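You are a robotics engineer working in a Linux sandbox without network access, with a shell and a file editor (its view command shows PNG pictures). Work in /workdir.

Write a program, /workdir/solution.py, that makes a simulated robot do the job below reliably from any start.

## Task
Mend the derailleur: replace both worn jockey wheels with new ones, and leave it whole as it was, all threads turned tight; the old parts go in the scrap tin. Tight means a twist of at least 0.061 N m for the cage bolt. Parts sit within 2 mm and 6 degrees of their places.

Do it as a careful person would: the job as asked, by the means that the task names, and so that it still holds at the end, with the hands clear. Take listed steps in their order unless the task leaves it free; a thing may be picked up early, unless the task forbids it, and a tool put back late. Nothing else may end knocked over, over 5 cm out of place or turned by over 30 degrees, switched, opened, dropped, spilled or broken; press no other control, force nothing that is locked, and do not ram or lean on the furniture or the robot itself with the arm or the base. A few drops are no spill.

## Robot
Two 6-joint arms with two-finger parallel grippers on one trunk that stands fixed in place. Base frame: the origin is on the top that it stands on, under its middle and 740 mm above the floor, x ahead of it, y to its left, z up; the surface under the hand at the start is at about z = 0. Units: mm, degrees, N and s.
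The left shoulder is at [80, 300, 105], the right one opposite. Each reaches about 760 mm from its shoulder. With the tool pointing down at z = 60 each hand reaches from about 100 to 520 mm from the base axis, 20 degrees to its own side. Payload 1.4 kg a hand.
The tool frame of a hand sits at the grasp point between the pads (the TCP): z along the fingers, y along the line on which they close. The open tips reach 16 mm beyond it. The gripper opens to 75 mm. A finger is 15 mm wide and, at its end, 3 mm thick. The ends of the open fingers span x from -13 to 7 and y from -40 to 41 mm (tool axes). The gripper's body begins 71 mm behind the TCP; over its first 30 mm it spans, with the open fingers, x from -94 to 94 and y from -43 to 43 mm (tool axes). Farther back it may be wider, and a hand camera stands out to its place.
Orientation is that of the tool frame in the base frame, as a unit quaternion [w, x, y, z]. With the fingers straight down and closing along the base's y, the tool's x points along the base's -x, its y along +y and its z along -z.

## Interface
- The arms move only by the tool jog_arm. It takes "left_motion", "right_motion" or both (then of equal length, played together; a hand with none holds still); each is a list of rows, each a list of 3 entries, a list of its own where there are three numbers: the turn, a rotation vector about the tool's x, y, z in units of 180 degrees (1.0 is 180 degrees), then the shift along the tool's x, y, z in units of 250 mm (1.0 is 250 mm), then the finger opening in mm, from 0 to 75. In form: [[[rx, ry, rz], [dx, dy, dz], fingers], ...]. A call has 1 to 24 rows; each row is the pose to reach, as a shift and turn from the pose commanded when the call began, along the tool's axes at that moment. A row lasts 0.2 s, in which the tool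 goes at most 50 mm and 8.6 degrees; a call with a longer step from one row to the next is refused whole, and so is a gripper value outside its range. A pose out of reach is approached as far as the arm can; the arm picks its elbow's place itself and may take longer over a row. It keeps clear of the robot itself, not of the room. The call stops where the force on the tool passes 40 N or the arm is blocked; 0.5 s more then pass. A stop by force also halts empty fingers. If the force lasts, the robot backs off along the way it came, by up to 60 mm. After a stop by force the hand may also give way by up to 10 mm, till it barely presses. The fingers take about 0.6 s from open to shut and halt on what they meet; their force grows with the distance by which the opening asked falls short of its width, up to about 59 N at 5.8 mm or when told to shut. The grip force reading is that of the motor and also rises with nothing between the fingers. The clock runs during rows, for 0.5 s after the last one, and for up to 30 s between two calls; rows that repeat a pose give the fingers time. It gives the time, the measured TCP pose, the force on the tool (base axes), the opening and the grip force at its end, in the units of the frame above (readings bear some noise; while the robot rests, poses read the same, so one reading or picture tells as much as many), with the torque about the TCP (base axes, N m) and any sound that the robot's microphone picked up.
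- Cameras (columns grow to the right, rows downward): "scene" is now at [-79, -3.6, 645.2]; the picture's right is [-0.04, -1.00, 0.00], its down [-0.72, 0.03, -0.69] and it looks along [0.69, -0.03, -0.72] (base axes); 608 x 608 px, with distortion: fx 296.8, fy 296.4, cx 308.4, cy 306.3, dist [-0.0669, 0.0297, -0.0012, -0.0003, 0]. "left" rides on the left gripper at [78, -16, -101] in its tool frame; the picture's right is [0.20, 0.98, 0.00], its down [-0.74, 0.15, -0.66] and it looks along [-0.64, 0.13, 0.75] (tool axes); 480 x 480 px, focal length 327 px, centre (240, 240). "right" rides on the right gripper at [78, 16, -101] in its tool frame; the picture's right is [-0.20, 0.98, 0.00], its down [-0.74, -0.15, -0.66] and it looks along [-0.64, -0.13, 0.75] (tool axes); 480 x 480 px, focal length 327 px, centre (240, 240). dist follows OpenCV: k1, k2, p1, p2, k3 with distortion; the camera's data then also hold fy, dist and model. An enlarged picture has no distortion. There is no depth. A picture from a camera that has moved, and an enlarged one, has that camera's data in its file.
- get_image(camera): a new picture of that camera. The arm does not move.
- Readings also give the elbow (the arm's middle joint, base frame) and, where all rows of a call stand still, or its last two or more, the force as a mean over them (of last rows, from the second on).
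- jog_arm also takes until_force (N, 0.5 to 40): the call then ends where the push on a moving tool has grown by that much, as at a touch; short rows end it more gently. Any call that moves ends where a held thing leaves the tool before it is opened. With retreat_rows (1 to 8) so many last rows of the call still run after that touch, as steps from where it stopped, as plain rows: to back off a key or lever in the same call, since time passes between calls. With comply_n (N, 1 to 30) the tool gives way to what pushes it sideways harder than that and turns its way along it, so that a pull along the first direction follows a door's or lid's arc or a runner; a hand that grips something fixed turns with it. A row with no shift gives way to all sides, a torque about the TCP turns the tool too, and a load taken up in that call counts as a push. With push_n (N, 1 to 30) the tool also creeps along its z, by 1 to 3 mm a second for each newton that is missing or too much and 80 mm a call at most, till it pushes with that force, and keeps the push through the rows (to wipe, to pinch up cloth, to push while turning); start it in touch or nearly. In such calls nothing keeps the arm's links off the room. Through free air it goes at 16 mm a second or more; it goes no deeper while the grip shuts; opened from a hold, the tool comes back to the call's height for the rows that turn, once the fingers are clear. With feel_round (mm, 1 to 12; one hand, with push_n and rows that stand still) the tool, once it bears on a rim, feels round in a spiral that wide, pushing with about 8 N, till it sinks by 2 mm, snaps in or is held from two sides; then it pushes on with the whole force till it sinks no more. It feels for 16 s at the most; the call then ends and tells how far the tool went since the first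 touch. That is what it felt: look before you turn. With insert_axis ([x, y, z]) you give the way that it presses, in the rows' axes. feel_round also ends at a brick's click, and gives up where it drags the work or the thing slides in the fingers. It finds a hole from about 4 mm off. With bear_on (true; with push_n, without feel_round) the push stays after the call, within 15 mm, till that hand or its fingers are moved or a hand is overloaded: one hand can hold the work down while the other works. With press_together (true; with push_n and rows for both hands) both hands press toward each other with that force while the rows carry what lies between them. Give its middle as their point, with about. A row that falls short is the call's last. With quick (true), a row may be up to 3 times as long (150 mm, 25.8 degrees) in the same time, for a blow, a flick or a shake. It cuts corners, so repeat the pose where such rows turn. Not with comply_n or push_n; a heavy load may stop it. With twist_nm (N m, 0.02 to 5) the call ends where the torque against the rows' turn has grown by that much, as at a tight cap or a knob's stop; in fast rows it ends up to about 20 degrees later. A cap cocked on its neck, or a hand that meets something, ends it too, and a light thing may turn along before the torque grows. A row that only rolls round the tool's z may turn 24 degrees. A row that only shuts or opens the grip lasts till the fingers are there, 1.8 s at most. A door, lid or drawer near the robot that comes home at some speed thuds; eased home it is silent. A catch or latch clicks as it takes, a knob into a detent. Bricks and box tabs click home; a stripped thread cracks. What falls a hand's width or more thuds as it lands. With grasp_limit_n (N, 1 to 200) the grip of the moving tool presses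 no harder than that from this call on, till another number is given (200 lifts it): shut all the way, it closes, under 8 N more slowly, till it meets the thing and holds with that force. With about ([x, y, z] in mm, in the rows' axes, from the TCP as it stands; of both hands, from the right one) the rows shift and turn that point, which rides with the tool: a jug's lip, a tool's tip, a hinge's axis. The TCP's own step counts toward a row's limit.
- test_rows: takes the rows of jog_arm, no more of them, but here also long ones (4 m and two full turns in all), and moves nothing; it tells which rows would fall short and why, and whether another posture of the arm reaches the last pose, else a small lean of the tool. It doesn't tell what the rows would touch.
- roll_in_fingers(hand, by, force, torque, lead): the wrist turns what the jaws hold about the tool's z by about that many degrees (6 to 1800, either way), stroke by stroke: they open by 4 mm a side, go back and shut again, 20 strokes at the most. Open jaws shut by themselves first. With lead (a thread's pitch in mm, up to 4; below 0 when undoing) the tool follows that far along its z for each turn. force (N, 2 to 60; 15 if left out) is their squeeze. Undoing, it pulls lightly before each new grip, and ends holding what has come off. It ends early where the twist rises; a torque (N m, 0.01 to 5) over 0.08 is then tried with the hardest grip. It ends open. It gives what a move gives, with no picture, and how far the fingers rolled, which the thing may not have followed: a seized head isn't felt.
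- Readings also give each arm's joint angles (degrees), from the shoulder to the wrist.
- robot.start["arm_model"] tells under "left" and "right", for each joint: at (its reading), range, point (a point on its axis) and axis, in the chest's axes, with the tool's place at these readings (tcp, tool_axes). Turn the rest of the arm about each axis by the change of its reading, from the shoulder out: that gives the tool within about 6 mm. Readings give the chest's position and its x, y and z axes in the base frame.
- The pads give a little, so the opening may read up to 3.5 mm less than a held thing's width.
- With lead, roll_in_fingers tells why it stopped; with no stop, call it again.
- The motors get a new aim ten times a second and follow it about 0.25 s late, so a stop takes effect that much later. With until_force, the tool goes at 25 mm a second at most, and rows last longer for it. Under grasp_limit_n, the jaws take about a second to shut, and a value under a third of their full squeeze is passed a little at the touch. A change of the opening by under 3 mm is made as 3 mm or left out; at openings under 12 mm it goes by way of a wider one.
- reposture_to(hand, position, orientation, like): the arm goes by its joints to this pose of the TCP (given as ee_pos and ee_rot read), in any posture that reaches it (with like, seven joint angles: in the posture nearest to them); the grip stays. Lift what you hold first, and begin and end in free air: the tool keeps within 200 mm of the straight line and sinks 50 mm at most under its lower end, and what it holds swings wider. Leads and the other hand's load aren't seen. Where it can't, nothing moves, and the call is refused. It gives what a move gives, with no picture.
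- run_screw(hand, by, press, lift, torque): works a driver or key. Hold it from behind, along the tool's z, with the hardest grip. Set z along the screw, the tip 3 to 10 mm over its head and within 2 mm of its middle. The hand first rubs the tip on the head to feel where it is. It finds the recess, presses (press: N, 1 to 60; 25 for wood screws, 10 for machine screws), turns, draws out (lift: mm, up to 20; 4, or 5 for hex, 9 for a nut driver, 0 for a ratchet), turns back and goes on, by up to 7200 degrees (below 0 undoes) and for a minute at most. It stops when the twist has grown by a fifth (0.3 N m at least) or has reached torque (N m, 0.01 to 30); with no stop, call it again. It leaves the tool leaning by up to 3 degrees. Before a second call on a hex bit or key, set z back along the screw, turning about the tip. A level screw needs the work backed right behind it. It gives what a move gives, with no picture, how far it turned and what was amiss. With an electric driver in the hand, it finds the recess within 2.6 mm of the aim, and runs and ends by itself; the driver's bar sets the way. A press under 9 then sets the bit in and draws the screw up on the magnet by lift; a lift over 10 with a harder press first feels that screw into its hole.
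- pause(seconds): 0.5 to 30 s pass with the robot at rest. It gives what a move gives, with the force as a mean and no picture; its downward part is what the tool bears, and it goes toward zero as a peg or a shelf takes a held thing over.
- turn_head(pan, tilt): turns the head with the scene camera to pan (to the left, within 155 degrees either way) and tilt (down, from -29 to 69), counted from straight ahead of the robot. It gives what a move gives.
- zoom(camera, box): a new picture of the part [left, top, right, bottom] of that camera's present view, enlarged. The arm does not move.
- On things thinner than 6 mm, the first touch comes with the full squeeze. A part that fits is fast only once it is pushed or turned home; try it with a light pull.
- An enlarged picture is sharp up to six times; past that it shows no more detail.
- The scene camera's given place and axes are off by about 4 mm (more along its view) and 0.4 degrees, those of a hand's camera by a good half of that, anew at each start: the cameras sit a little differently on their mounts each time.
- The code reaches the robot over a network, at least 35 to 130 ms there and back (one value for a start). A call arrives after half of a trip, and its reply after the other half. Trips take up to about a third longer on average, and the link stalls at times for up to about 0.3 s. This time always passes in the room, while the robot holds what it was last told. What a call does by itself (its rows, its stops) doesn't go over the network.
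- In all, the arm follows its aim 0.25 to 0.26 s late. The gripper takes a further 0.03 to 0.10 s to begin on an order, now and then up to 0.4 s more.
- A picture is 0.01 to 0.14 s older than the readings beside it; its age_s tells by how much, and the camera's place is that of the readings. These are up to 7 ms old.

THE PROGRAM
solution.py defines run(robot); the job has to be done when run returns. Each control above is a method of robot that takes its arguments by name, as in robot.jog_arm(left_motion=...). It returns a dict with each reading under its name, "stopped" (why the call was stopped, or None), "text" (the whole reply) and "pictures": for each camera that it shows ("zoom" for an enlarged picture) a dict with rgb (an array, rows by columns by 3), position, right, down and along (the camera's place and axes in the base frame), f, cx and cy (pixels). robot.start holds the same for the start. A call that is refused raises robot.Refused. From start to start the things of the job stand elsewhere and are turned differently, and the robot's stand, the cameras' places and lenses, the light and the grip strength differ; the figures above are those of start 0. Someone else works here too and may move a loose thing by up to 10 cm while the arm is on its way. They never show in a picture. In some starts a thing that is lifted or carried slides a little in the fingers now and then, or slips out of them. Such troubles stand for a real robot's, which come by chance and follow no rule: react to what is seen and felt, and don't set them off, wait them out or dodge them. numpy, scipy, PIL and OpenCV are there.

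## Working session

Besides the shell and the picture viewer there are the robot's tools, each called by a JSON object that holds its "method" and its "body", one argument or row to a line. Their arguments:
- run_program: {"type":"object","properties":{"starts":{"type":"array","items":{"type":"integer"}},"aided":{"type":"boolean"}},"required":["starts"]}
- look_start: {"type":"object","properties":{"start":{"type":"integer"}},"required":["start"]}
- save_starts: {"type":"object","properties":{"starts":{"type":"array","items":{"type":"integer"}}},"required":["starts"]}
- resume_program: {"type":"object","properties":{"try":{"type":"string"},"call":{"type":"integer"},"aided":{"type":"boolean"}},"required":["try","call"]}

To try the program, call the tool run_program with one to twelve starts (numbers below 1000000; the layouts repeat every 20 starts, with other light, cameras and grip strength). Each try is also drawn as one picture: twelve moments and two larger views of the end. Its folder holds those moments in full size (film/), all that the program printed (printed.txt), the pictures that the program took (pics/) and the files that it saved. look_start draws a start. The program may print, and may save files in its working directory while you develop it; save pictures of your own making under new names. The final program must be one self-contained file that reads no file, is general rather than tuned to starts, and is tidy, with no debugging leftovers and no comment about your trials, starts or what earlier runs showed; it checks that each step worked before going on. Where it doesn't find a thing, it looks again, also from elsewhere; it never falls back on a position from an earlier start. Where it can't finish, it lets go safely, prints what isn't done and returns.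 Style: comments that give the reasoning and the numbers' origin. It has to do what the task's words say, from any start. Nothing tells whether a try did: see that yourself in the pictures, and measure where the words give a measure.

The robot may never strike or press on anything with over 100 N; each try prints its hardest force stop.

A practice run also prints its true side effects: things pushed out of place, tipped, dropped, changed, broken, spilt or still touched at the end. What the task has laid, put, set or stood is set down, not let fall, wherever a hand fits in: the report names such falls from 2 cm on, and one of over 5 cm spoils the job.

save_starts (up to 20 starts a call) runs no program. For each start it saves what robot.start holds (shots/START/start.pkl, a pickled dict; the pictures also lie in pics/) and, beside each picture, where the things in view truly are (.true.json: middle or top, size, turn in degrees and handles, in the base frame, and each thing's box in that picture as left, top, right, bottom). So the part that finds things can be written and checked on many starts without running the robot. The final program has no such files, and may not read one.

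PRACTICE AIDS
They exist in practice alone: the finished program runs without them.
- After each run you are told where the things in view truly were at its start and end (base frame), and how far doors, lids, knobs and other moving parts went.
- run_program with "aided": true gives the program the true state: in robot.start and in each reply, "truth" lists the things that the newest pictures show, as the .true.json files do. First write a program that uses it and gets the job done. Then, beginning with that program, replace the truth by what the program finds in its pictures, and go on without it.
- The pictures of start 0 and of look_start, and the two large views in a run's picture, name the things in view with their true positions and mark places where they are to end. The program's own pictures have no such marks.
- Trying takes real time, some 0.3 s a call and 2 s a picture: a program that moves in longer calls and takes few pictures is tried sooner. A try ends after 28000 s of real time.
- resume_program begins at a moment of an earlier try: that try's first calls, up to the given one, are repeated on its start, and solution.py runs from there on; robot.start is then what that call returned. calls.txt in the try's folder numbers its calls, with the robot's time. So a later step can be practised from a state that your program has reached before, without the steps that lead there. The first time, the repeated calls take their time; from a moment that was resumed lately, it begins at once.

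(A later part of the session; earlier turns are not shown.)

```bash
cd /workdir/dev; cat p4_hand.py
```

```text
# ----------------------------------------------------------------------------------------------
# Moving.
# ----------------------------------------------------------------------------------------------
class Trouble(Exception):
    """A step that could not be done."""


class Lost(Trouble):
    """A part is not where it should be."""

    def __init__(self, part, how):
        super().__init__("the %s %s" % (part.name, how))
        self.part = part


CLEAR_Z = 76.0  # over the loosened bolts, which at 68 mm are the highest things but the driver


def camera_of(picture):
    axes = np.array([picture["right"], picture["down"], picture["along"]]).T
    return Pose(picture["position"], turn(turn_of(axes)))


def tips_at(place, z, yaw):
    """The tool's pose with the fingertips over a place, at a height, pointing straight down."""
    return Pose((place[0], place[1], z + TIP_Z), pointing_down(yaw))


class Hand:
    """One arm, steered by where its camera shows it to be rather than by where it reads."""

    # Degrees by which friction holds each sliding joint behind its command; refined as it moves.
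    TRAIL = vec(0.4, 0.55, 0.44, 0.36, 0.26, 0.36)
    # Degrees by which each joint's true angle wanders about its reading from one look to the next.
    WANDER = vec(0.09, 0.05, 0.05, 0.05, 0.05, 0.06)

    def __init__(self, robot, side, bench):
        self.robot, self.side, self.bench = robot, side, bench
        self.arm = Arm(robot.start, side)
        self.q, self.heading = self.arm.at.copy(), np.zeros(6)
        self.read(robot.start)
        # The camera's pose in the tool frame: as the robot gives it, and as it truly is.
        picture = robot.start["pictures"][side]
        self.given_mount = self.reading.inverse() @ camera_of(picture)
        self.mount = find_mount(picture, self.given_mount, self.width).pose
        self.opening, self.mat_ratio = 75.0, None
        self.load, self.grip = None, None  # the part in the fingers, and its pose in the tool frame
        # The commanded pose is never read out; it is followed by adding up the rows, from the
        # first reading on.  doubt is its variance in each joint.
        self.command, self.doubt, self.trail = self.reading, np.full(6, 0.15 ** 2), self.TRAIL
        # Kalman state: true minus read joint angles (degrees), the error of the board's pose as
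        # this arm's foot has it, and the error of the tool's pose on the wrist.
        self.state = np.zeros(18)
        self.spread = block_diag(np.diag(vec(2, 2, 3, 4, 2, 3) ** 2), np.eye(6), spread_of(0.4, 0.2))
        self.seen_at = None

    # -- where the hand is ----------------------------------------------------------------------
    def forget_board(self):
        """The board's pose is new from the head's camera, and only as good as that."""
        self.state[6:12], self.spread[6:12], self.spread[:, 6:12], self.seen_at = 0, 0, 0, None
        self.spread[6:12, 6:12] = spread_of((10, 10, 1.5), 0.8)

    def read(self, reply):
        w, x, y, z = reply[self.side + "_ee_rot"]
        self.q = np.array(reply[self.side + "_joint angles"])[Arm.JOINTS]
        self.take_reading(Pose(reply[self.side + "_ee_pos"], Rotation.from_quat([x, y, z, w]).as_matrix()))
        self.width = reply[self.side + "_width"]
        self.force = np.array(reply[self.side + "_contact_force"])  # DEV
        self.reply = reply  # DEV

    def take_reading(self, pose):
        """The pose reads finer than the joint angles do, so they are worked back from it."""
        self.reading = pose
        self.q = self.joints_at(pose, self.q)

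    def joints_at(self, pose, seed):
        q = self.arm.inverse(pose, seed)
        return seed if q is None else q

    def command_q(self):
        return self.joints_at(self.command, self.q)

    def pose_at(self, q, state):
        board, wrist = self.bench.board.stepped(state[6:12]), Pose().stepped(state[12:])
        return board.inverse() @ self.arm.forward(q + state[:6])[0] @ wrist

    @property
    def pose(self):
        """The tool's true pose in the board frame."""
        return self.pose_at(self.q, self.state)

    @property
    def point(self):
        """The point that is steered, in the tool frame: the load's origin, else between the fingertips."""
        return self.grip.p if self.load else vec(0, 0, TIP_Z)

    @property
    def place(self):
        return self.pose(self.point)

    def at(self, place, yaw):
        """The tool's pose that has the steered point at a place, and the load level."""
        axes = pointing_down(yaw)
        if self.load:
            axes = turn(np.cross(axes @ self.grip.R[:, 2], (0, 0, 1))) @ axes
        return Pose(place - axes @ self.point, axes)

    def margins(self, q):
        """Degrees left to the end of each joint's range, which binds its reading and its true angle alike."""
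        return np.minimum(self.arm.margins(q), self.arm.margins(q + self.state[:6]) - 0.7)

    def joints_for(self, pose, seed=None):
        """The readings at which the tool truly has a pose; None where the arm cannot take it.

        Far out and high up the wrist's pitch runs out.  The tool then leans about the steered point.
        """
        board, wrist = self.bench.board.stepped(self.state[6:12]), Pose().stepped(self.state[12:])
        goal, seed = board @ pose @ wrist.inverse(), (self.q if seed is None else seed) + self.state[:6]
        outward = -about_z(self.arm.bearing(goal.p)) @ self.arm.axes[PITCH]

        def leaning(degrees):
            axes = turn(np.radians(degrees) * outward) @ goal.R
            q = self.arm.inverse(Pose(goal(self.point) - axes @ self.point, axes), seed)
            q = None if q is None else q - self.state[:6]
            return q if q is not None and self.margins(q)[PITCH] > 1.3 else None  # room for lead and nudges

        q, least, most = leaning(0), 0.0, 24.0
        if q is None:
            q = leaning(most)
            while q is not None and most - least > 0.1:
                halfway = leaning((least + most) / 2)
                q, least, most = (q, (least + most) / 2, most) if halfway is None else (halfway, least, (least + most) / 2)
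        return q if q is not None and self.margins(q).min() > 0.7 else None

    def strain(self, pose):
        """How ill a pose suits the arm, in degrees by which the tool must lean there; 90 out of reach.
        An elbow bent by less than 55 degrees cannot be nudged finely, so that counts too."""
        q = self.joints_for(pose, self.arm.aimed_at(self.bench.board @ pose))
        if q is None:
            return 90.0
        return np.degrees(norm(pose.step_to(self.pose_at(q, self.state))[3:])) + 0.15 * max(0.0, 55 - q[ELBOW])

    def picture(self, box_=None):
        if box_ is None:
            picture = self.robot.get_image(camera=self.side)["pictures"][self.side]
        else:
            picture = self.robot.zoom(camera=self.side, box=box_)["pictures"]["zoom"]
        # The arm creeps on after a call; the picture's data hold the newest reading.
        self.take_reading(camera_of(picture) @ self.given_mount.inverse())
        return picture

    def view_of(self, picture):
        view = View(picture, self.pose @ self.mount, self.mat_ratio)
        view.hide_fingers(self.pose, self.width)
        return view

    def zoom(self, point, half=20.0):
        """An enlarged view of what lies within half mm of a point."""
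        local = (self.pose @ self.mount).inverse()(point)
        reach = float(np.clip(half * HAND_F / local[2], 40, 240))  # six times is as sharp as it gets
        u, v = np.clip(240 + HAND_F * local[:2] / local[2], reach, 480 - reach)
        return self.view_of(self.picture([round(edge) for edge in (u - reach, v - reach, u + reach, v + reach)]))

    def look(self):
        """Takes a picture, finds the hand's pose over the board in it and learns from that."""
        view = self.view_of(self.picture())
        moved = np.abs(self.q - self.seen_at).max() if self.seen_at is not None else 0.0
        self.spread[:6, :6] += np.diag((self.WANDER + 0.001 * min(moved, 60)) ** 2)  # it sags otherwise elsewhere
        guess = view.camera
        slopes = np.array([guess.step_to(self.pose_at(self.q, self.state + 1e-4 * unit) @ self.mount) / 1e-4
                           for unit in np.eye(len(self.state))]).T
        spread = slopes @ self.spread @ slopes.T
        solids, others = self.bench.landmarks()
        for lost in ([True] if self.seen_at is None else [False, True]):
            view.camera = guess
            fit = find_camera(view, solids, others, spread * (4 if lost else 1), lost)
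            change = guess.step_to(fit.pose)
            # A fit more than about seven spreads from the guess has caught on the wrong edges.
            if (fit.agreeing >= (60 if lost else 25) and fit.share > 0.55
                    and change @ np.linalg.solve(spread, change) < (200 if lost else 50)):
                self.state += self.spread @ slopes.T @ np.linalg.solve(spread, change)
                self.spread = np.linalg.inv(np.linalg.inv(self.spread) + slopes.T @ fit.information @ slopes)
                self.seen_at, self.mat_ratio = self.q.copy(), view.mat_ratio
                note_look(self, view, fit, guess, change @ np.linalg.solve(spread, change))  # DEV
                return view
        note_look(self, view, fit, guess, -change @ np.linalg.solve(spread, change))  # DEV
        return None

    # -- moving it ------------------------------------------------------------------------------
    def send(self, commands, opening=None, **options):
        """Plays commanded poses as rows; the reason for a stop, if there was one."""
        self.opening = self.opening if opening is None else float(opening)
        for first in range(0, len(commands), 24):
            batch, back = commands[first:first + 24], self.command.inverse()
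            rows = [[list(turn_of(row.R) / np.pi), list(row.p / 250), self.opening] for row in (back @ c for c in batch)]
            reply = self.robot.jog_arm(**{self.side + "_motion": rows}, **options)
            note_send(self, batch, options, reply)  # DEV
            self.read(reply)
            self.command = batch[-1]
            stopped = reply["stopped"] or ("out of reach" if "out of reach" in reply["text"] else None)
            if stopped:
                self.forget_command()
            if self.load and self.width < self.load.kind.width / 2:
                raise self.loses("slipped out of the fingers")
            if stopped:
                return stopped
        return None

    def loses(self, how):
        part, self.load = self.load, None
        part.pose = self.pose @ self.grip
        return Lost(part, how)

    def forget_command(self):
        """After a stop the command lies somewhere near where the arm rests."""
        self.command, self.doubt = self.reading, np.full(6, 1.0)

    def drive(self, goals, opening=None, urge=0.0, rest=True, **options):
        """Takes the joints through goals, one to a row, each joint led by its friction.

        With rest, the lead is taken back at the end: a joint that is left at the brink of sliding
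        creeps on at every jolt.  Before quick rows the fingers get a row of their own.
        """
        q, lead, quick = self.q, self.command_q() - self.q, options.get("quick")
        commands = [self.command] if quick else []
        for goal in goals:
            going = np.abs(goal - q) > 0.03  # a joint with next to nothing to do keeps its command
            self.heading = np.where(going, np.sign(goal - q), self.heading)
            lead = np.where(going, (self.trail + urge) * self.heading, lead)
            q = np.where(going, goal, q)
            commands.append(self.arm.forward(q + lead)[0])
        commands += [commands[-1], commands[-1], self.arm.forward(q)[0]] if rest else [commands[-1]]
        rows = []
        for last, command in zip([self.command] + commands, commands):
            step = last.step_to(command)
            parts = int(max(norm(step[:3]) / 48, np.degrees(norm(step[3:])) / 8.4) / (3 if quick else 1)) + 1  # a row's limits
            rows += [last.stepped(step * (k + 1) / parts) for k in range(parts)]
        return self.send(rows, opening, **options)

    def follow(self, poses, opening=None, **manner):
        """Takes the tool through true poses, one to a row."""
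        goals = [self.q]
        for pose in poses:
            goals.append(self.joints_for(pose, goals[-1]))
            if goals[-1] is None:
                raise Trouble("the %s hand cannot reach %s" % (self.side, np.round(pose.p)))
        return self.drive(goals[1:], opening, **manner)

    def line(self, goal, speed=150.0):
        """Poses on the straight way to a goal, at a speed in mm/s; a row lasts 0.2 s."""
        start = self.pose
        step = start.step_to(goal)
        count = int(max(norm(step[:3]) / (0.2 * speed), np.degrees(norm(step[3:])) / 7)) + 1
        return [start.stepped(step * (k + 1) / count) for k in range(count)]

    def glide(self, poses, opening=None):
        """A move through free air; how far the joints fall short tells of their command and friction."""
        before, start = self.q, ([self.pose] + poses)[-2]
        step = start.step_to(poses[-1])
        if norm(step[:3]) > 3:  # the soft arm overshoots unless it is eased to its stop
            poses = poses[:-1] + [start.stepped(step * share) for share in (0.6, 0.9, 1.0)]
        stopped = self.follow(poses, opening)
        if not stopped:
            scatter = self.doubt + 0.2 ** 2  # a joint that slides lands some 0.2 degrees at random
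            slid = np.abs(self.q - before) > 0.5
            short = slid * np.clip(self.joints_for(poses[-1]) - self.q, -3 * scatter ** 0.5, 3 * scatter ** 0.5)
            gain = slid * self.doubt / scatter
            self.command = self.arm.forward(self.command_q() - gain * short)[0]
            self.doubt = (1 - gain) * self.doubt + 0.02 ** 2
            self.trail = np.clip(self.trail + 0.1 * (1 - gain) * short * self.heading, 0.5 * self.TRAIL, 2.5 * self.TRAIL)
        return stopped

    def move(self, goal, speed=150.0, opening=None):
        return self.glide(self.line(goal, speed), opening)

    def levers(self):
        """How far the steered point goes for a degree of each joint."""
        return np.array([self.pose_at(self.q + 0.01 * unit, self.state)(self.point) - self.place for unit in np.eye(6)]).T / 0.01

    def settle(self, goal, across, heights, turned=3.0, tries=5):
        """Nudges the hand till the steered point stands within heights over its goal, and within across
        of the line on which dip would take it there; turned is the heading's tolerance.

        Joints stick and jump, so each way is left to one joint: the height to the shoulder, and the two
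        level ways to the wrist, whose levers are the shortest.  A joint that stuck is urged on harder.
        """
        urge = np.zeros(6)
        for _ in range(tries):
            levers, miss, change = self.levers(), goal(self.point) - self.place, np.zeros(6)
            change[[SHOULDER, PITCH, SWING]] = np.linalg.solve(levers[:, [SHOULDER, PITCH, SWING]], miss)
            change[SHOULDER] += np.mean(heights) / levers[2, SHOULDER]
            change[ROLL] = wrap(goal.yaw - self.pose.yaw) * np.sign(self.arm.axes[ROLL, 2])
            off = np.abs(change) * np.linalg.norm(levers, axis=0)
            aside = norm(off[[PITCH, SWING]]) > across
            change *= [0, not heights[0] < -miss[2] < heights[1], 0, aside and off[PITCH] > across / 2,
                       aside and off[SWING] > across / 2, abs(change[ROLL]) > turned]
            note_settle(self, miss, change, urge)  # DEV
            if not change.any():
                return True
            before, whole = self.q, self.joints_for(goal.shifted(z=np.mean(heights)))
            if whole is None or np.abs(whole - before - change)[:ROLL].max() > 1.2 or self.margins(before + change).min() < 0.6:
                self.move(goal.shifted(z=np.mean(heights)), 30)
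            else:
                self.drive([before + change], urge=urge)
            urge = np.where(np.abs(self.q - before) < 0.4 * np.abs(change), urge + 0.08, 0.0)
        return False

    def dip(self, z, rest=False):
        """Takes the steered point to a height by the shoulder alone, at 10 mm/s.  The fingertips are
        about level with the shoulder, so they go nearly straight up and down."""
        change = np.eye(6)[SHOULDER] * (z - self.place[2]) / self.levers()[2, SHOULDER]
        count = int(abs(z - self.place[2]) / 2) + 1
        return self.drive([self.q + change * (k + 1) / count for k in range(count)], rest=rest)

    def fingers(self, opening, **options):
        return self.send([self.command] * 2, opening, **options)

    def swing(self, place, z, yaw, opening, **options):
        """Sets the fingers, then turns the upright tool about a place to a heading while its tips go to a height.
        Tells whether it was ended by a limit on the twist.

        The TCP is 44 mm off the last joint's axis, so the whole arm takes part and has to be eased.
        """
        bearing, tips = self.bearing(np.r_[place, 0]), self.pose(vec(0, 0, TIP_Z))
        heights, yaws = (tips[2], z), (bearing + wrap(self.pose.yaw - bearing), bearing + wrap(yaw - bearing))
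        shares = (1 - np.cos(np.linspace(0, np.pi, int(abs(yaws[1] - yaws[0]) / 16) + 3)[1:])) / 2
        poses = [tips_at(place, np.interp(share, (0, 1), heights), np.interp(share, (0, 1), yaws)) for share in shares]
        stopped = self.follow(poses, opening, rest=opening > 0, quick=True, **options)
        if stopped and "torque" not in stopped:
            raise Trouble("the %s hand was stopped in a stroke (%s)" % (self.side, stopped))
        return bool(stopped)

    def route(self, corners, goal, turning):
        """Poses along level stretches through corners to a goal; turning is the part of the way, as
        two shares of it, over which the wrist's roll changes."""
        start = self.pose
        corners = np.array([start.p, *corners, goal.p])
        lengths = np.r_[0, np.cumsum(np.linalg.norm(np.diff(corners, axis=0), axis=1) + 1e-6)]
        # The roll is counted from the arm's bearing, so it never goes the way round past its stop.
        first, last = (wrap(pose.yaw - self.bearing(pose.p)) for pose in (start, goal))
        poses, count = [], int(max(lengths[-1] / 22, abs(last - first) / 6 / (turning[1] - turning[0]))) + 1
        for share in np.arange(1, count + 1) / count:
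            place = vec(*[np.interp(share * lengths[-1], lengths, column) for column in corners.T])
            yaw = self.bearing(place) + np.interp(share, turning, (first, last))
            poses.append(Pose(place, about_z(yaw - goal.yaw) @ goal.R))
        return poses

    def bearing(self, place):
        return self.arm.bearing(self.bench.board(place)) - self.bench.board.yaw

    def way_to(self, goal, opening):
        """The plainest way over the board that keeps 20 mm from the tall things, or else the least crowded."""
        (x0, y0, z0), (x1, y1, z1), outline = self.pose.p, goal.p, hand_outline(opening)
        ways = [[], [(x0, y1)], [(x1, y0)], [(-70, y0), (-70, y1)]]
        ways += [[(x0, y0 + aside), (-70, y0 + aside), (-70, y1)] for aside in (-30, 30)]
        ways += [[(-70, y0), (-70, y1 + aside), (x1, y1 + aside)] for aside in (-30, 30)]
        best = (np.inf, None)
        for way in ways:
            for turning in ((0, 1), (0, 0.4), (0.6, 1)):
                poses = self.route([(*corner, max(z0, z1)) for corner in way], goal, turning)
                rooms = np.array([room_between(pose(outline), self.bench.tall()) for pose in poses])
                crowding = (np.maximum(0, 20 - rooms) ** 2).sum()
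                if crowding == 0:
                    return poses
                best = min(best, (crowding + len(poses), poses), key=lambda pair: pair[0])
        return best[1]

    def travel(self, goal, opening=None):
        """Up over all that lies on the board, across and round the driver, and down to a goal."""
        here = self.pose
        height = CLEAR_Z + max(TIP_Z, self.point[2] + (4 if self.load and self.load.kind is not BOLT else 0))
        if norm(here.p[:2] - goal.p[:2]) < 8 and abs(wrap(here.yaw - goal.yaw)) < 10:
            stopped = self.move(goal, 60, opening)
        else:
            stopped = here.p[2] < height - 3 and self.move(here.shifted(z=height - here.p[2]), 80)
            above = goal.shifted(z=max(0.0, height - goal.p[2]))
            stopped = stopped or self.glide(self.way_to(above, max(self.width, opening or 0)), opening)
            if not stopped and above.p[2] > goal.p[2]:
                stopped = self.move(goal, 70)
        if stopped or norm(self.place - goal(self.point)) > 12:
            raise Trouble("the %s hand was held up on its way (%s)" % (self.side, stopped or "it fell short"))
```

```bash
cd /workdir/dev; cat p6_job.py
```

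```text
# ----------------------------------------------------------------------------------------------
# Handling parts.
# ----------------------------------------------------------------------------------------------
def up(z):
    return vec(0, 0, z)


OVER_TIN = MAT_Z + TIN_HEIGHT + 12  # a hand comes no lower before it has looked where the tin is
SQUEEZE, FULL_GRIP = 40, 200        # N; shut at full speed, the jaws knock against a part that stands off their middle
TOO_DEAR = 5.0                      # of the costs that approach gives: about degrees of lean


@dataclass
class Seat:
    """Where a part is to go; rise is how much higher it stands when it lands beside its hole or pin."""
    pose: Pose
    rise: float = 0.0


class Handling:
    """Takes parts from place to place, with whichever hand suits."""

    def __init__(self, robot):
        self.robot, self.bench, self.working = robot, Bench(robot), None
        self.hands = self.bench.hands

    # -- getting about --------------------------------------------------------------------------
    def park(self, hand):
        """Beside the board's end, out of the other arm's way and of the head's view."""
        place = vec(170, 450 if hand.side == "left" else -450, 130)
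        hand.travel(self.bench.board.inverse() @ Pose(place, pointing_down(hand.arm.bearing(place))))

    def withdraw(self):
        if self.working:
            self.park(self.working)
        self.working = None

    def use(self, hand):
        """Only one hand is over the board at a time; it first learns how its readings err there."""
        if self.working is not hand:
            self.withdraw()
        self.working = hand
        if hand.seen_at is None:
            seen, side = 0, 1 if hand.side == "left" else -1
            for x, y, roll in ((-70, 70, 0), (-50, 40, 50), (-90, 110, -30), (-40, 120, 0), (-90, 0, 30)):
                place = vec(x, side * y, 100)
                hand.travel(hand.at(place, hand.bearing(place) - side * roll))
                seen += hand.look() is not None
                if seen == 2:
                    return
            raise Trouble("the %s hand's camera does not find the board" % hand.side)

    def look(self, hand):
        """A look that must succeed: where it fails, the hand rises a little and looks again."""
        for _ in range(3):
            view = hand.look()
            if view:
                return view
            hand.move(hand.pose.shifted(z=12), 60)
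        self.find_tin()  # with it the board, which may have been moved
        raise Trouble("the %s hand lost sight of the board" % hand.side)

    def find_tin(self):
        self.withdraw()
        tin, share = self.bench.see_tin(self.bench.survey())
        if share < 0.8:
            raise Trouble("the scrap tin is not to be seen")
        self.bench.tin = tin

    def hover(self, hand, place, yaw, opening=None):
        """Brings the steered point to a place, or as near above it as is safe from a tin that was moved."""
        above, known = vec(*place[:2], max(place[2], OVER_TIN)), self.bench.tin
        hand.travel(hand.at(above, yaw), opening)
        view = self.look(hand)
        if place[2] < OVER_TIN:
            tin, share = self.bench.see_tin(view, known)
            if norm(tin.p - known.p) > 10:  # the hand's camera sees little of it; the head has the last word
                self.find_tin()
                if norm(self.bench.tin.p - known.p) > 8:
                    raise Trouble("the scrap tin has been moved")
                self.use(hand)
                hand.travel(hand.at(above, yaw), opening)
                self.look(hand)
            elif share > 0.35:
                self.bench.tin = tin

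    # -- choosing a hand and its heading --------------------------------------------------------
    def approach(self, hand, part, pose, lift=6.0, sides=(-90, 90)):
        """The cost of having a hand on a part at a pose, and the best heading for it.  A round part is
        taken any way; the plate is taken across its bar, with the hand turned to one of two sides."""
        kind, bearing, obstacles = part.kind, hand.bearing(pose.p), self.bench.obstacles(but=[part])
        if kind is PLATE:
            yaws = [pose.yaw + side for side in sides if abs(wrap(pose.yaw + side - bearing)) < 112]
        else:
            yaws = bearing + np.arange(-100, 101, 5)
        # The fingers are taken both open and shut, and 2 mm lower than they are meant to be.
        best, outline = (np.inf, 0.0), np.vstack([hand_outline(kind.opening), hand_outline(kind.width)]) + up(2)
        for yaw in yaws:
            tool = tips_at(pose.p, pose.p[2] + kind.tips, yaw)
            room, headroom = (room_between(tool(outline), solids) for solids in (obstacles, self.bench.tall()))
            cost = (hand.strain(tool.shifted(z=lift)) + 0.2 * max(0, 5 - room) + 2 * max(0, -room)
                    + 0.03 * max(0, 30 - headroom) + abs(wrap(yaw - bearing)) / 150)
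            best = min(best, (cost, wrap(yaw)))
        return best

    def choose(self, part, seats):
        """The cheapest way of taking a part to one of some seats: cost, hand, seat and two headings."""
        ways = []
        for hand in [hand for hand in self.hands if hand.load is part] or self.hands:
            sides = (-90, 90) if part.kind is PLATE else (0,)  # one side for both ends: it is not turned round
            if hand.load:
                sides = [wrap(hand.pose.yaw - (hand.pose @ hand.grip).yaw)]
            for side in sides:
                cost, yaw = (0.0, None) if hand.load else self.approach(hand, part, part.pose, sides=[side])
                for seat in seats:
                    cost_there, yaw_there = self.approach(hand, part, seat.pose, seat.rise + 2, [side])
                    ways.append((cost + cost_there, hand, seat, yaw, yaw_there))
        way = min(ways, key=lambda way: way[0] + 0.4 * (way[1] is not self.working))
        say("choose", part.name, np.array([w[0] for w in ways]), way[1].side, way[2].pose.p, way[3:])  # DEV
        return way

    def spots(self, part, taker=None):
        """A few bare places on the mat to lay a wheel or the plate, between the arms and in a taker's reach."""
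        obstacles, outline = self.bench.obstacles(but=[part]), part.kind.outline + up(8)
        poses = [level((x, y), MAT_Z + 4, yaw) for x in range(-105, 60, 15) for y in range(-225, 230, 15) for yaw in (0, 90)
                 if part.kind is PLATE or yaw == 0]
        poses.sort(key=lambda pose: norm(self.bench.board(pose.p)[:2] - (240, 0)))
        bare = (pose for pose in poses if (np.abs(pose(outline)[:, :2]) < MAT_HALF).all()
                and room_between(pose(outline), obstacles) > 10)
        return [Seat(pose) for pose in itertools.islice(
            (pose for pose in bare if taker is None or self.approach(taker, part, pose)[0] < TOO_DEAR / 2), 6)]

    # -- seeing parts ---------------------------------------------------------------------------
    def see(self, hand, part, wide):
        """Finds a lying part again, within wide mm of where it was and at the same height."""
        kind, bolts = part.kind, [solid for bolt in self.bench.bolts for solid in placed(BOLT.hull, bolt.pose)]
        view = hand.zoom(part.pose.p, kind.radius + 8)
        fit = find_part(view, kind.shape, part.pose, spread_of((wide / 2, wide / 2, 0.3), (0.7, 0.7, 4)), bolts, kind.turns, wide)
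        note_fit(part.name, view, fit, part.pose)  # DEV
        if fit.share < 0.35:
            raise Lost(part, "is not where it was")
        part.pose = fit.pose

    def see_load(self, hand):
        """Finds how the load sits in the fingers now: it can slide and swing between the pads."""
        kind = hand.load.kind
        view = hand.zoom(hand.place + up(kind.top / 2), kind.radius + 8)
        tool, best = hand.pose, Fit(None)
        axes = block_diag(tool.R, tool.R)
        for wide in (None, 2.5, kind.radius / 3):
            if best.share < 0.75:
                fit = find_part(view, kind.shape, tool @ hand.grip, axes @ kind.slide @ axes.T, wide=wide)
                best = max(best, fit, key=lambda fit: fit.agreeing)
        note_fit("held " + hand.load.name, view, best if best.pose else fit, tool @ hand.grip)  # DEV
        if best.share > 0.4:
            hand.grip = tool.inverse() @ best.pose

    def see_post(self, hand, index):
        guess = level(self.bench.posts[index], POST_TOP)
        view = hand.zoom(guess.p, 14)
        fit = find_part(view, POST, guess, spread_of((1.5, 1.5, 0.01), 0.01), wide=3)
        note_fit("post %d" % index, view, fit, guess)  # DEV
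        if fit.share < 0.5:
            raise Trouble("a post of the cage is not bare")
        self.bench.posts[index] = fit.pose.p[:2]

    def seek(self, part):
        """Looks for a lost wheel or plate: from the hand under its last place, else with the head all over the mat."""
        hand, part.pose = self.working, self.bench.resting(part)
        with suppress(Trouble):
            self.hover(hand, part.pose.p + up(25), hand.bearing(part.pose.p), 75)
            return self.see(hand, part, 15)
        self.withdraw()
        pose, share = find_on_mat(self.bench.survey(), (8, 44) if part.kind is PLATE else (17, 17),
                                  self.bench.obstacles(but=[part]) + placed(TIN_HULL, self.bench.tin))
        say("  on the mat", pose.p, pose.yaw, share)  # DEV
        if share > 0.4:
            part.pose = pose.shifted(z=MAT_Z + 4)

    # -- taking and putting ---------------------------------------------------------------------
    def grasp(self, hand, part, yaw):
        """Shuts a hand on a part, and notes how it sits in the fingers while it still lies at a known height."""
        kind = part.kind
        clear = kind.top - kind.tips + 2

        def spot(rise):
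            return part.pose.p + up(max(kind.tips, MAT_Z - part.pose.p[2]) + rise)

        def over(rise):
            return hand.at(spot(rise), yaw + wrap(part.pose.yaw + 90 - yaw, 180) if kind is PLATE else yaw)

        self.hover(hand, spot(clear + 6), yaw, kind.opening)
        if self.shows_well(part):
            self.see(hand, part, 9)
        hand.move(over(clear), 40)
        hand.settle(over(clear), 1.2, (-2, 2))
        hand.move(over(0), 25)
        hand.look()
        hand.settle(over(0), 1.0, (-0.8, 0.8), 1.5)
        if hand.place[2] > spot(1.6)[2]:
            raise Trouble("the fingers do not get down beside the %s" % part.name)
        hand.fingers(0, grasp_limit_n=SQUEEZE)
        if abs(hand.width - kind.width) > 2.5:
            show(hand, "bad width")  # DEV
            hand.fingers(kind.opening)
            raise Lost(part, "is not between the fingers")
        hand.look()
        if kind in (NEW, PLATE):
            self.see(hand, part, 3)
        hand.load, hand.grip = part, hand.pose.inverse() @ part.pose
        if kind is BOLT:
            hand.grip.p[1] = 0.0  # the pads have centred it
        show(hand, "holds %s %s" % (part.name, hand.grip.p))  # DEV

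    def put_back(self, hand, pose):
        """Lowers a load that has not come free to where it was taken, and lets go."""
        part = hand.load
        hand.move(pose, 15)
        hand.load = None
        hand.fingers(part.kind.opening)
        return Trouble("the %s does not come free" % part.name)

    def take(self, hand, part, yaw):
        self.grasp(hand, part, yaw)
        start = hand.pose
        if hand.move(start.shifted(z=13), 20) or hand.pose.p[2] < start.p[2] + 7:
            raise self.put_back(hand, start)

    def shows_well(self, part):
        """Bolts stand in known holes, and a worn wheel on the cage is black on black."""
        return part.kind is not BOLT and not (part.kind is WORN and part.pose.p[2] > WHEEL_Z - 2)

    def heading(self, hand, seat, yaw):
        """The heading near yaw at which the load lies as its seat does."""
        if hand.load.kind is not PLATE:
            return yaw
        return yaw + wrap(seat.pose.yaw - (hand.at(seat.pose.p, yaw) @ hand.grip).yaw, 180)

    def insert(self, hand, seat, yaw):
        """Lowers the load onto its pin or into its hole.

        Sight and arm are good to some 0.6 mm, more than the play that there is, and the wrist is too soft to
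        rub the load along the rim.  So it is set down lightly, and lifted to a spot nearby till it sinks.
        """
        kind, rim = hand.load.kind, seat.pose.p + up(seat.rise)
        give = 0.4  # mm by which the soft arm reads too low when it bears on something
        enough = 1.2 + 0.22 * seat.rise  # a load that tips over the rim, or sits on a chamfer, sinks less

        def over(aim, rise=0.0):
            return hand.at(rim + np.r_[aim, rise], self.heading(hand, seat, yaw))

        def land(aim):
            """Sets the load down at a spot; how far under the rim it gets."""
            hand.settle(over(aim), 0.5, (1, 4), 0.4 if kind is PLATE else 3, 3)
            hand.dip(rim[2] - enough - 2.4)
            say("   hop", hand.load.name, aim, hand.place - rim, "F %.0f t %.0f" % (hand.force[2], hand.reply["time"]))  # DEV
            return rim[2] - hand.place[2]

        for radius, count in ((0, 3), (0.7, 5), (0, 2), (1.3, 8), (0.7, 5), (2.0, 12)):
            hand.move(over((0, 0), kind.hover), 40)
            hand.look()
            self.see_load(hand)
            if seat.rise < 5:
                # One camera leaves the load's place along its line of sight open by a mm or two, which is too
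                # much for so shallow a seat.  A landing well beside the hole settles it; along the cage,
                # so that the plate does not tip over.
                hand.move(over((0, 3.5), 2.5), 25)
                hand.look()
                sight = hand.grip.p - hand.mount.p
                hand.grip.p -= (land((0, 3.5)) - give) * sight / sight[2]
                hand.dip(rim[2] + 2.5, rest=True)
            hand.move(over((0, 0), 2.5), 25)
            hand.settle(over((0, 0)), 1.0, (1, 4), 0.6)
            hand.look()
            for aim in ring(0, 0, radius, count):
                if land(aim) > enough:
                    hand.follow(hand.line(over(hand.place[:2] - rim[:2], -seat.rise - 1.5), 12))
                    hand.look()
                    say("  home", hand.load.name, hand.place - seat.pose.p)  # DEV
                    if hand.place[2] < seat.pose.p[2] + 3:
                        return
                    break
                hand.dip(rim[2] + 2.5, rest=True)
        raise Trouble("the %s does not go into its place" % hand.load.name)

    def put(self, hand, seat, yaw):
        part = hand.load
        self.hover(hand, seat.pose.p + up(seat.rise + part.kind.hover), self.heading(hand, seat, yaw))
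        if seat.rise:
            self.insert(hand, seat, yaw)
        else:
            self.see_load(hand)
            near = hand.at(seat.pose.p + up(5), self.heading(hand, seat, yaw))
            hand.move(near, 50)
            hand.settle(near, 1.5, (-2, 2))
            hand.move(near.shifted(z=-6.5), 20)

    def release(self, hand, seat):
        part, pose = hand.load, hand.pose @ hand.grip
        hand.load, part.pose = None, level(pose.p, seat.pose.p[2], pose.yaw)
        hand.fingers(part.kind.width + 11)
        hand.move(hand.pose.shifted(z=part.kind.top - part.kind.tips + 10), 40)
        view = self.look(hand)
        if part.kind is BOLT:  # standing in the holder, its head is a grey spot on the wood
            part.pose = seat.pose
            tint = view.colours(part.pose.p + level_grid((-2, 2.1), (-2, 2.1), BOLT.top, 0.5))[0]
            stays = np.mean(tint > (GREY_TINT + WOOD_TINT) / 2) < 0.5
        else:
            self.see(hand, part, 4)
            stays = norm(part.pose.p - seat.pose.p) < (3 if seat.rise else 10)
        if not stays:
            raise Lost(part, "did not stay in its place")
        check(self, hand, part)  # DEV

    def carry(self, part, seats, posts=()):
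        """Takes a part to the best of some seats, which a function gives; posts are looked at first."""
        if posts:
            self.lay_aside()  # a load would hide them
        cost, hand, seat, yaw, yaw_there = self.choose(part, seats())
        if cost > TOO_DEAR:
            least, taker = min(((self.approach(hand, part, seat.pose)[0], hand) for hand in self.hands for seat in seats()),
                               key=lambda way: way[0])
            if cost > least + 0.8 * TOO_DEAR:  # no one grip can do it all: the mat is the go-between
                self.move_part(part, self.spots(part, taker))
                cost, hand, seat, yaw, yaw_there = self.choose(part, seats())
        if posts:
            self.use(hand)
            self.hover(hand, vec(*seat.pose.p[:2], POST_TOP + 14), yaw_there, NEW.opening)
            for index in posts:
                if norm(part.pose.p[:2] - self.bench.posts[index]) > 30:  # or the part itself hides it
                    self.see_post(hand, index)
        self.move_part(part, seats())

    def move_part(self, part, seats):
        cost, hand, seat, yaw, yaw_there = self.choose(part, seats) if seats else (np.inf,) + (None,) * 4
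        if cost > 3 * TOO_DEAR:
            raise Trouble("no hand can take the %s to its place" % part.name)
        self.use(hand)
        if hand.load is None:
            self.take(hand, part, yaw)
        self.put(hand, seat, yaw_there)
        self.release(hand, seat)

    def lay_aside(self):
        """Frees the hands: a bolt goes to its hole in the holder, anything else onto the mat."""
        for part in [hand.load for hand in self.hands if hand.load]:
            self.move_part(part, self.holder_seats(part) if part.kind is BOLT else self.spots(part))

    def holder_seats(self, bolt):
        return [Seat(level(HOLES[self.bench.bolts.index(bolt)], HOLDER_TOP - 8), 8)]
```

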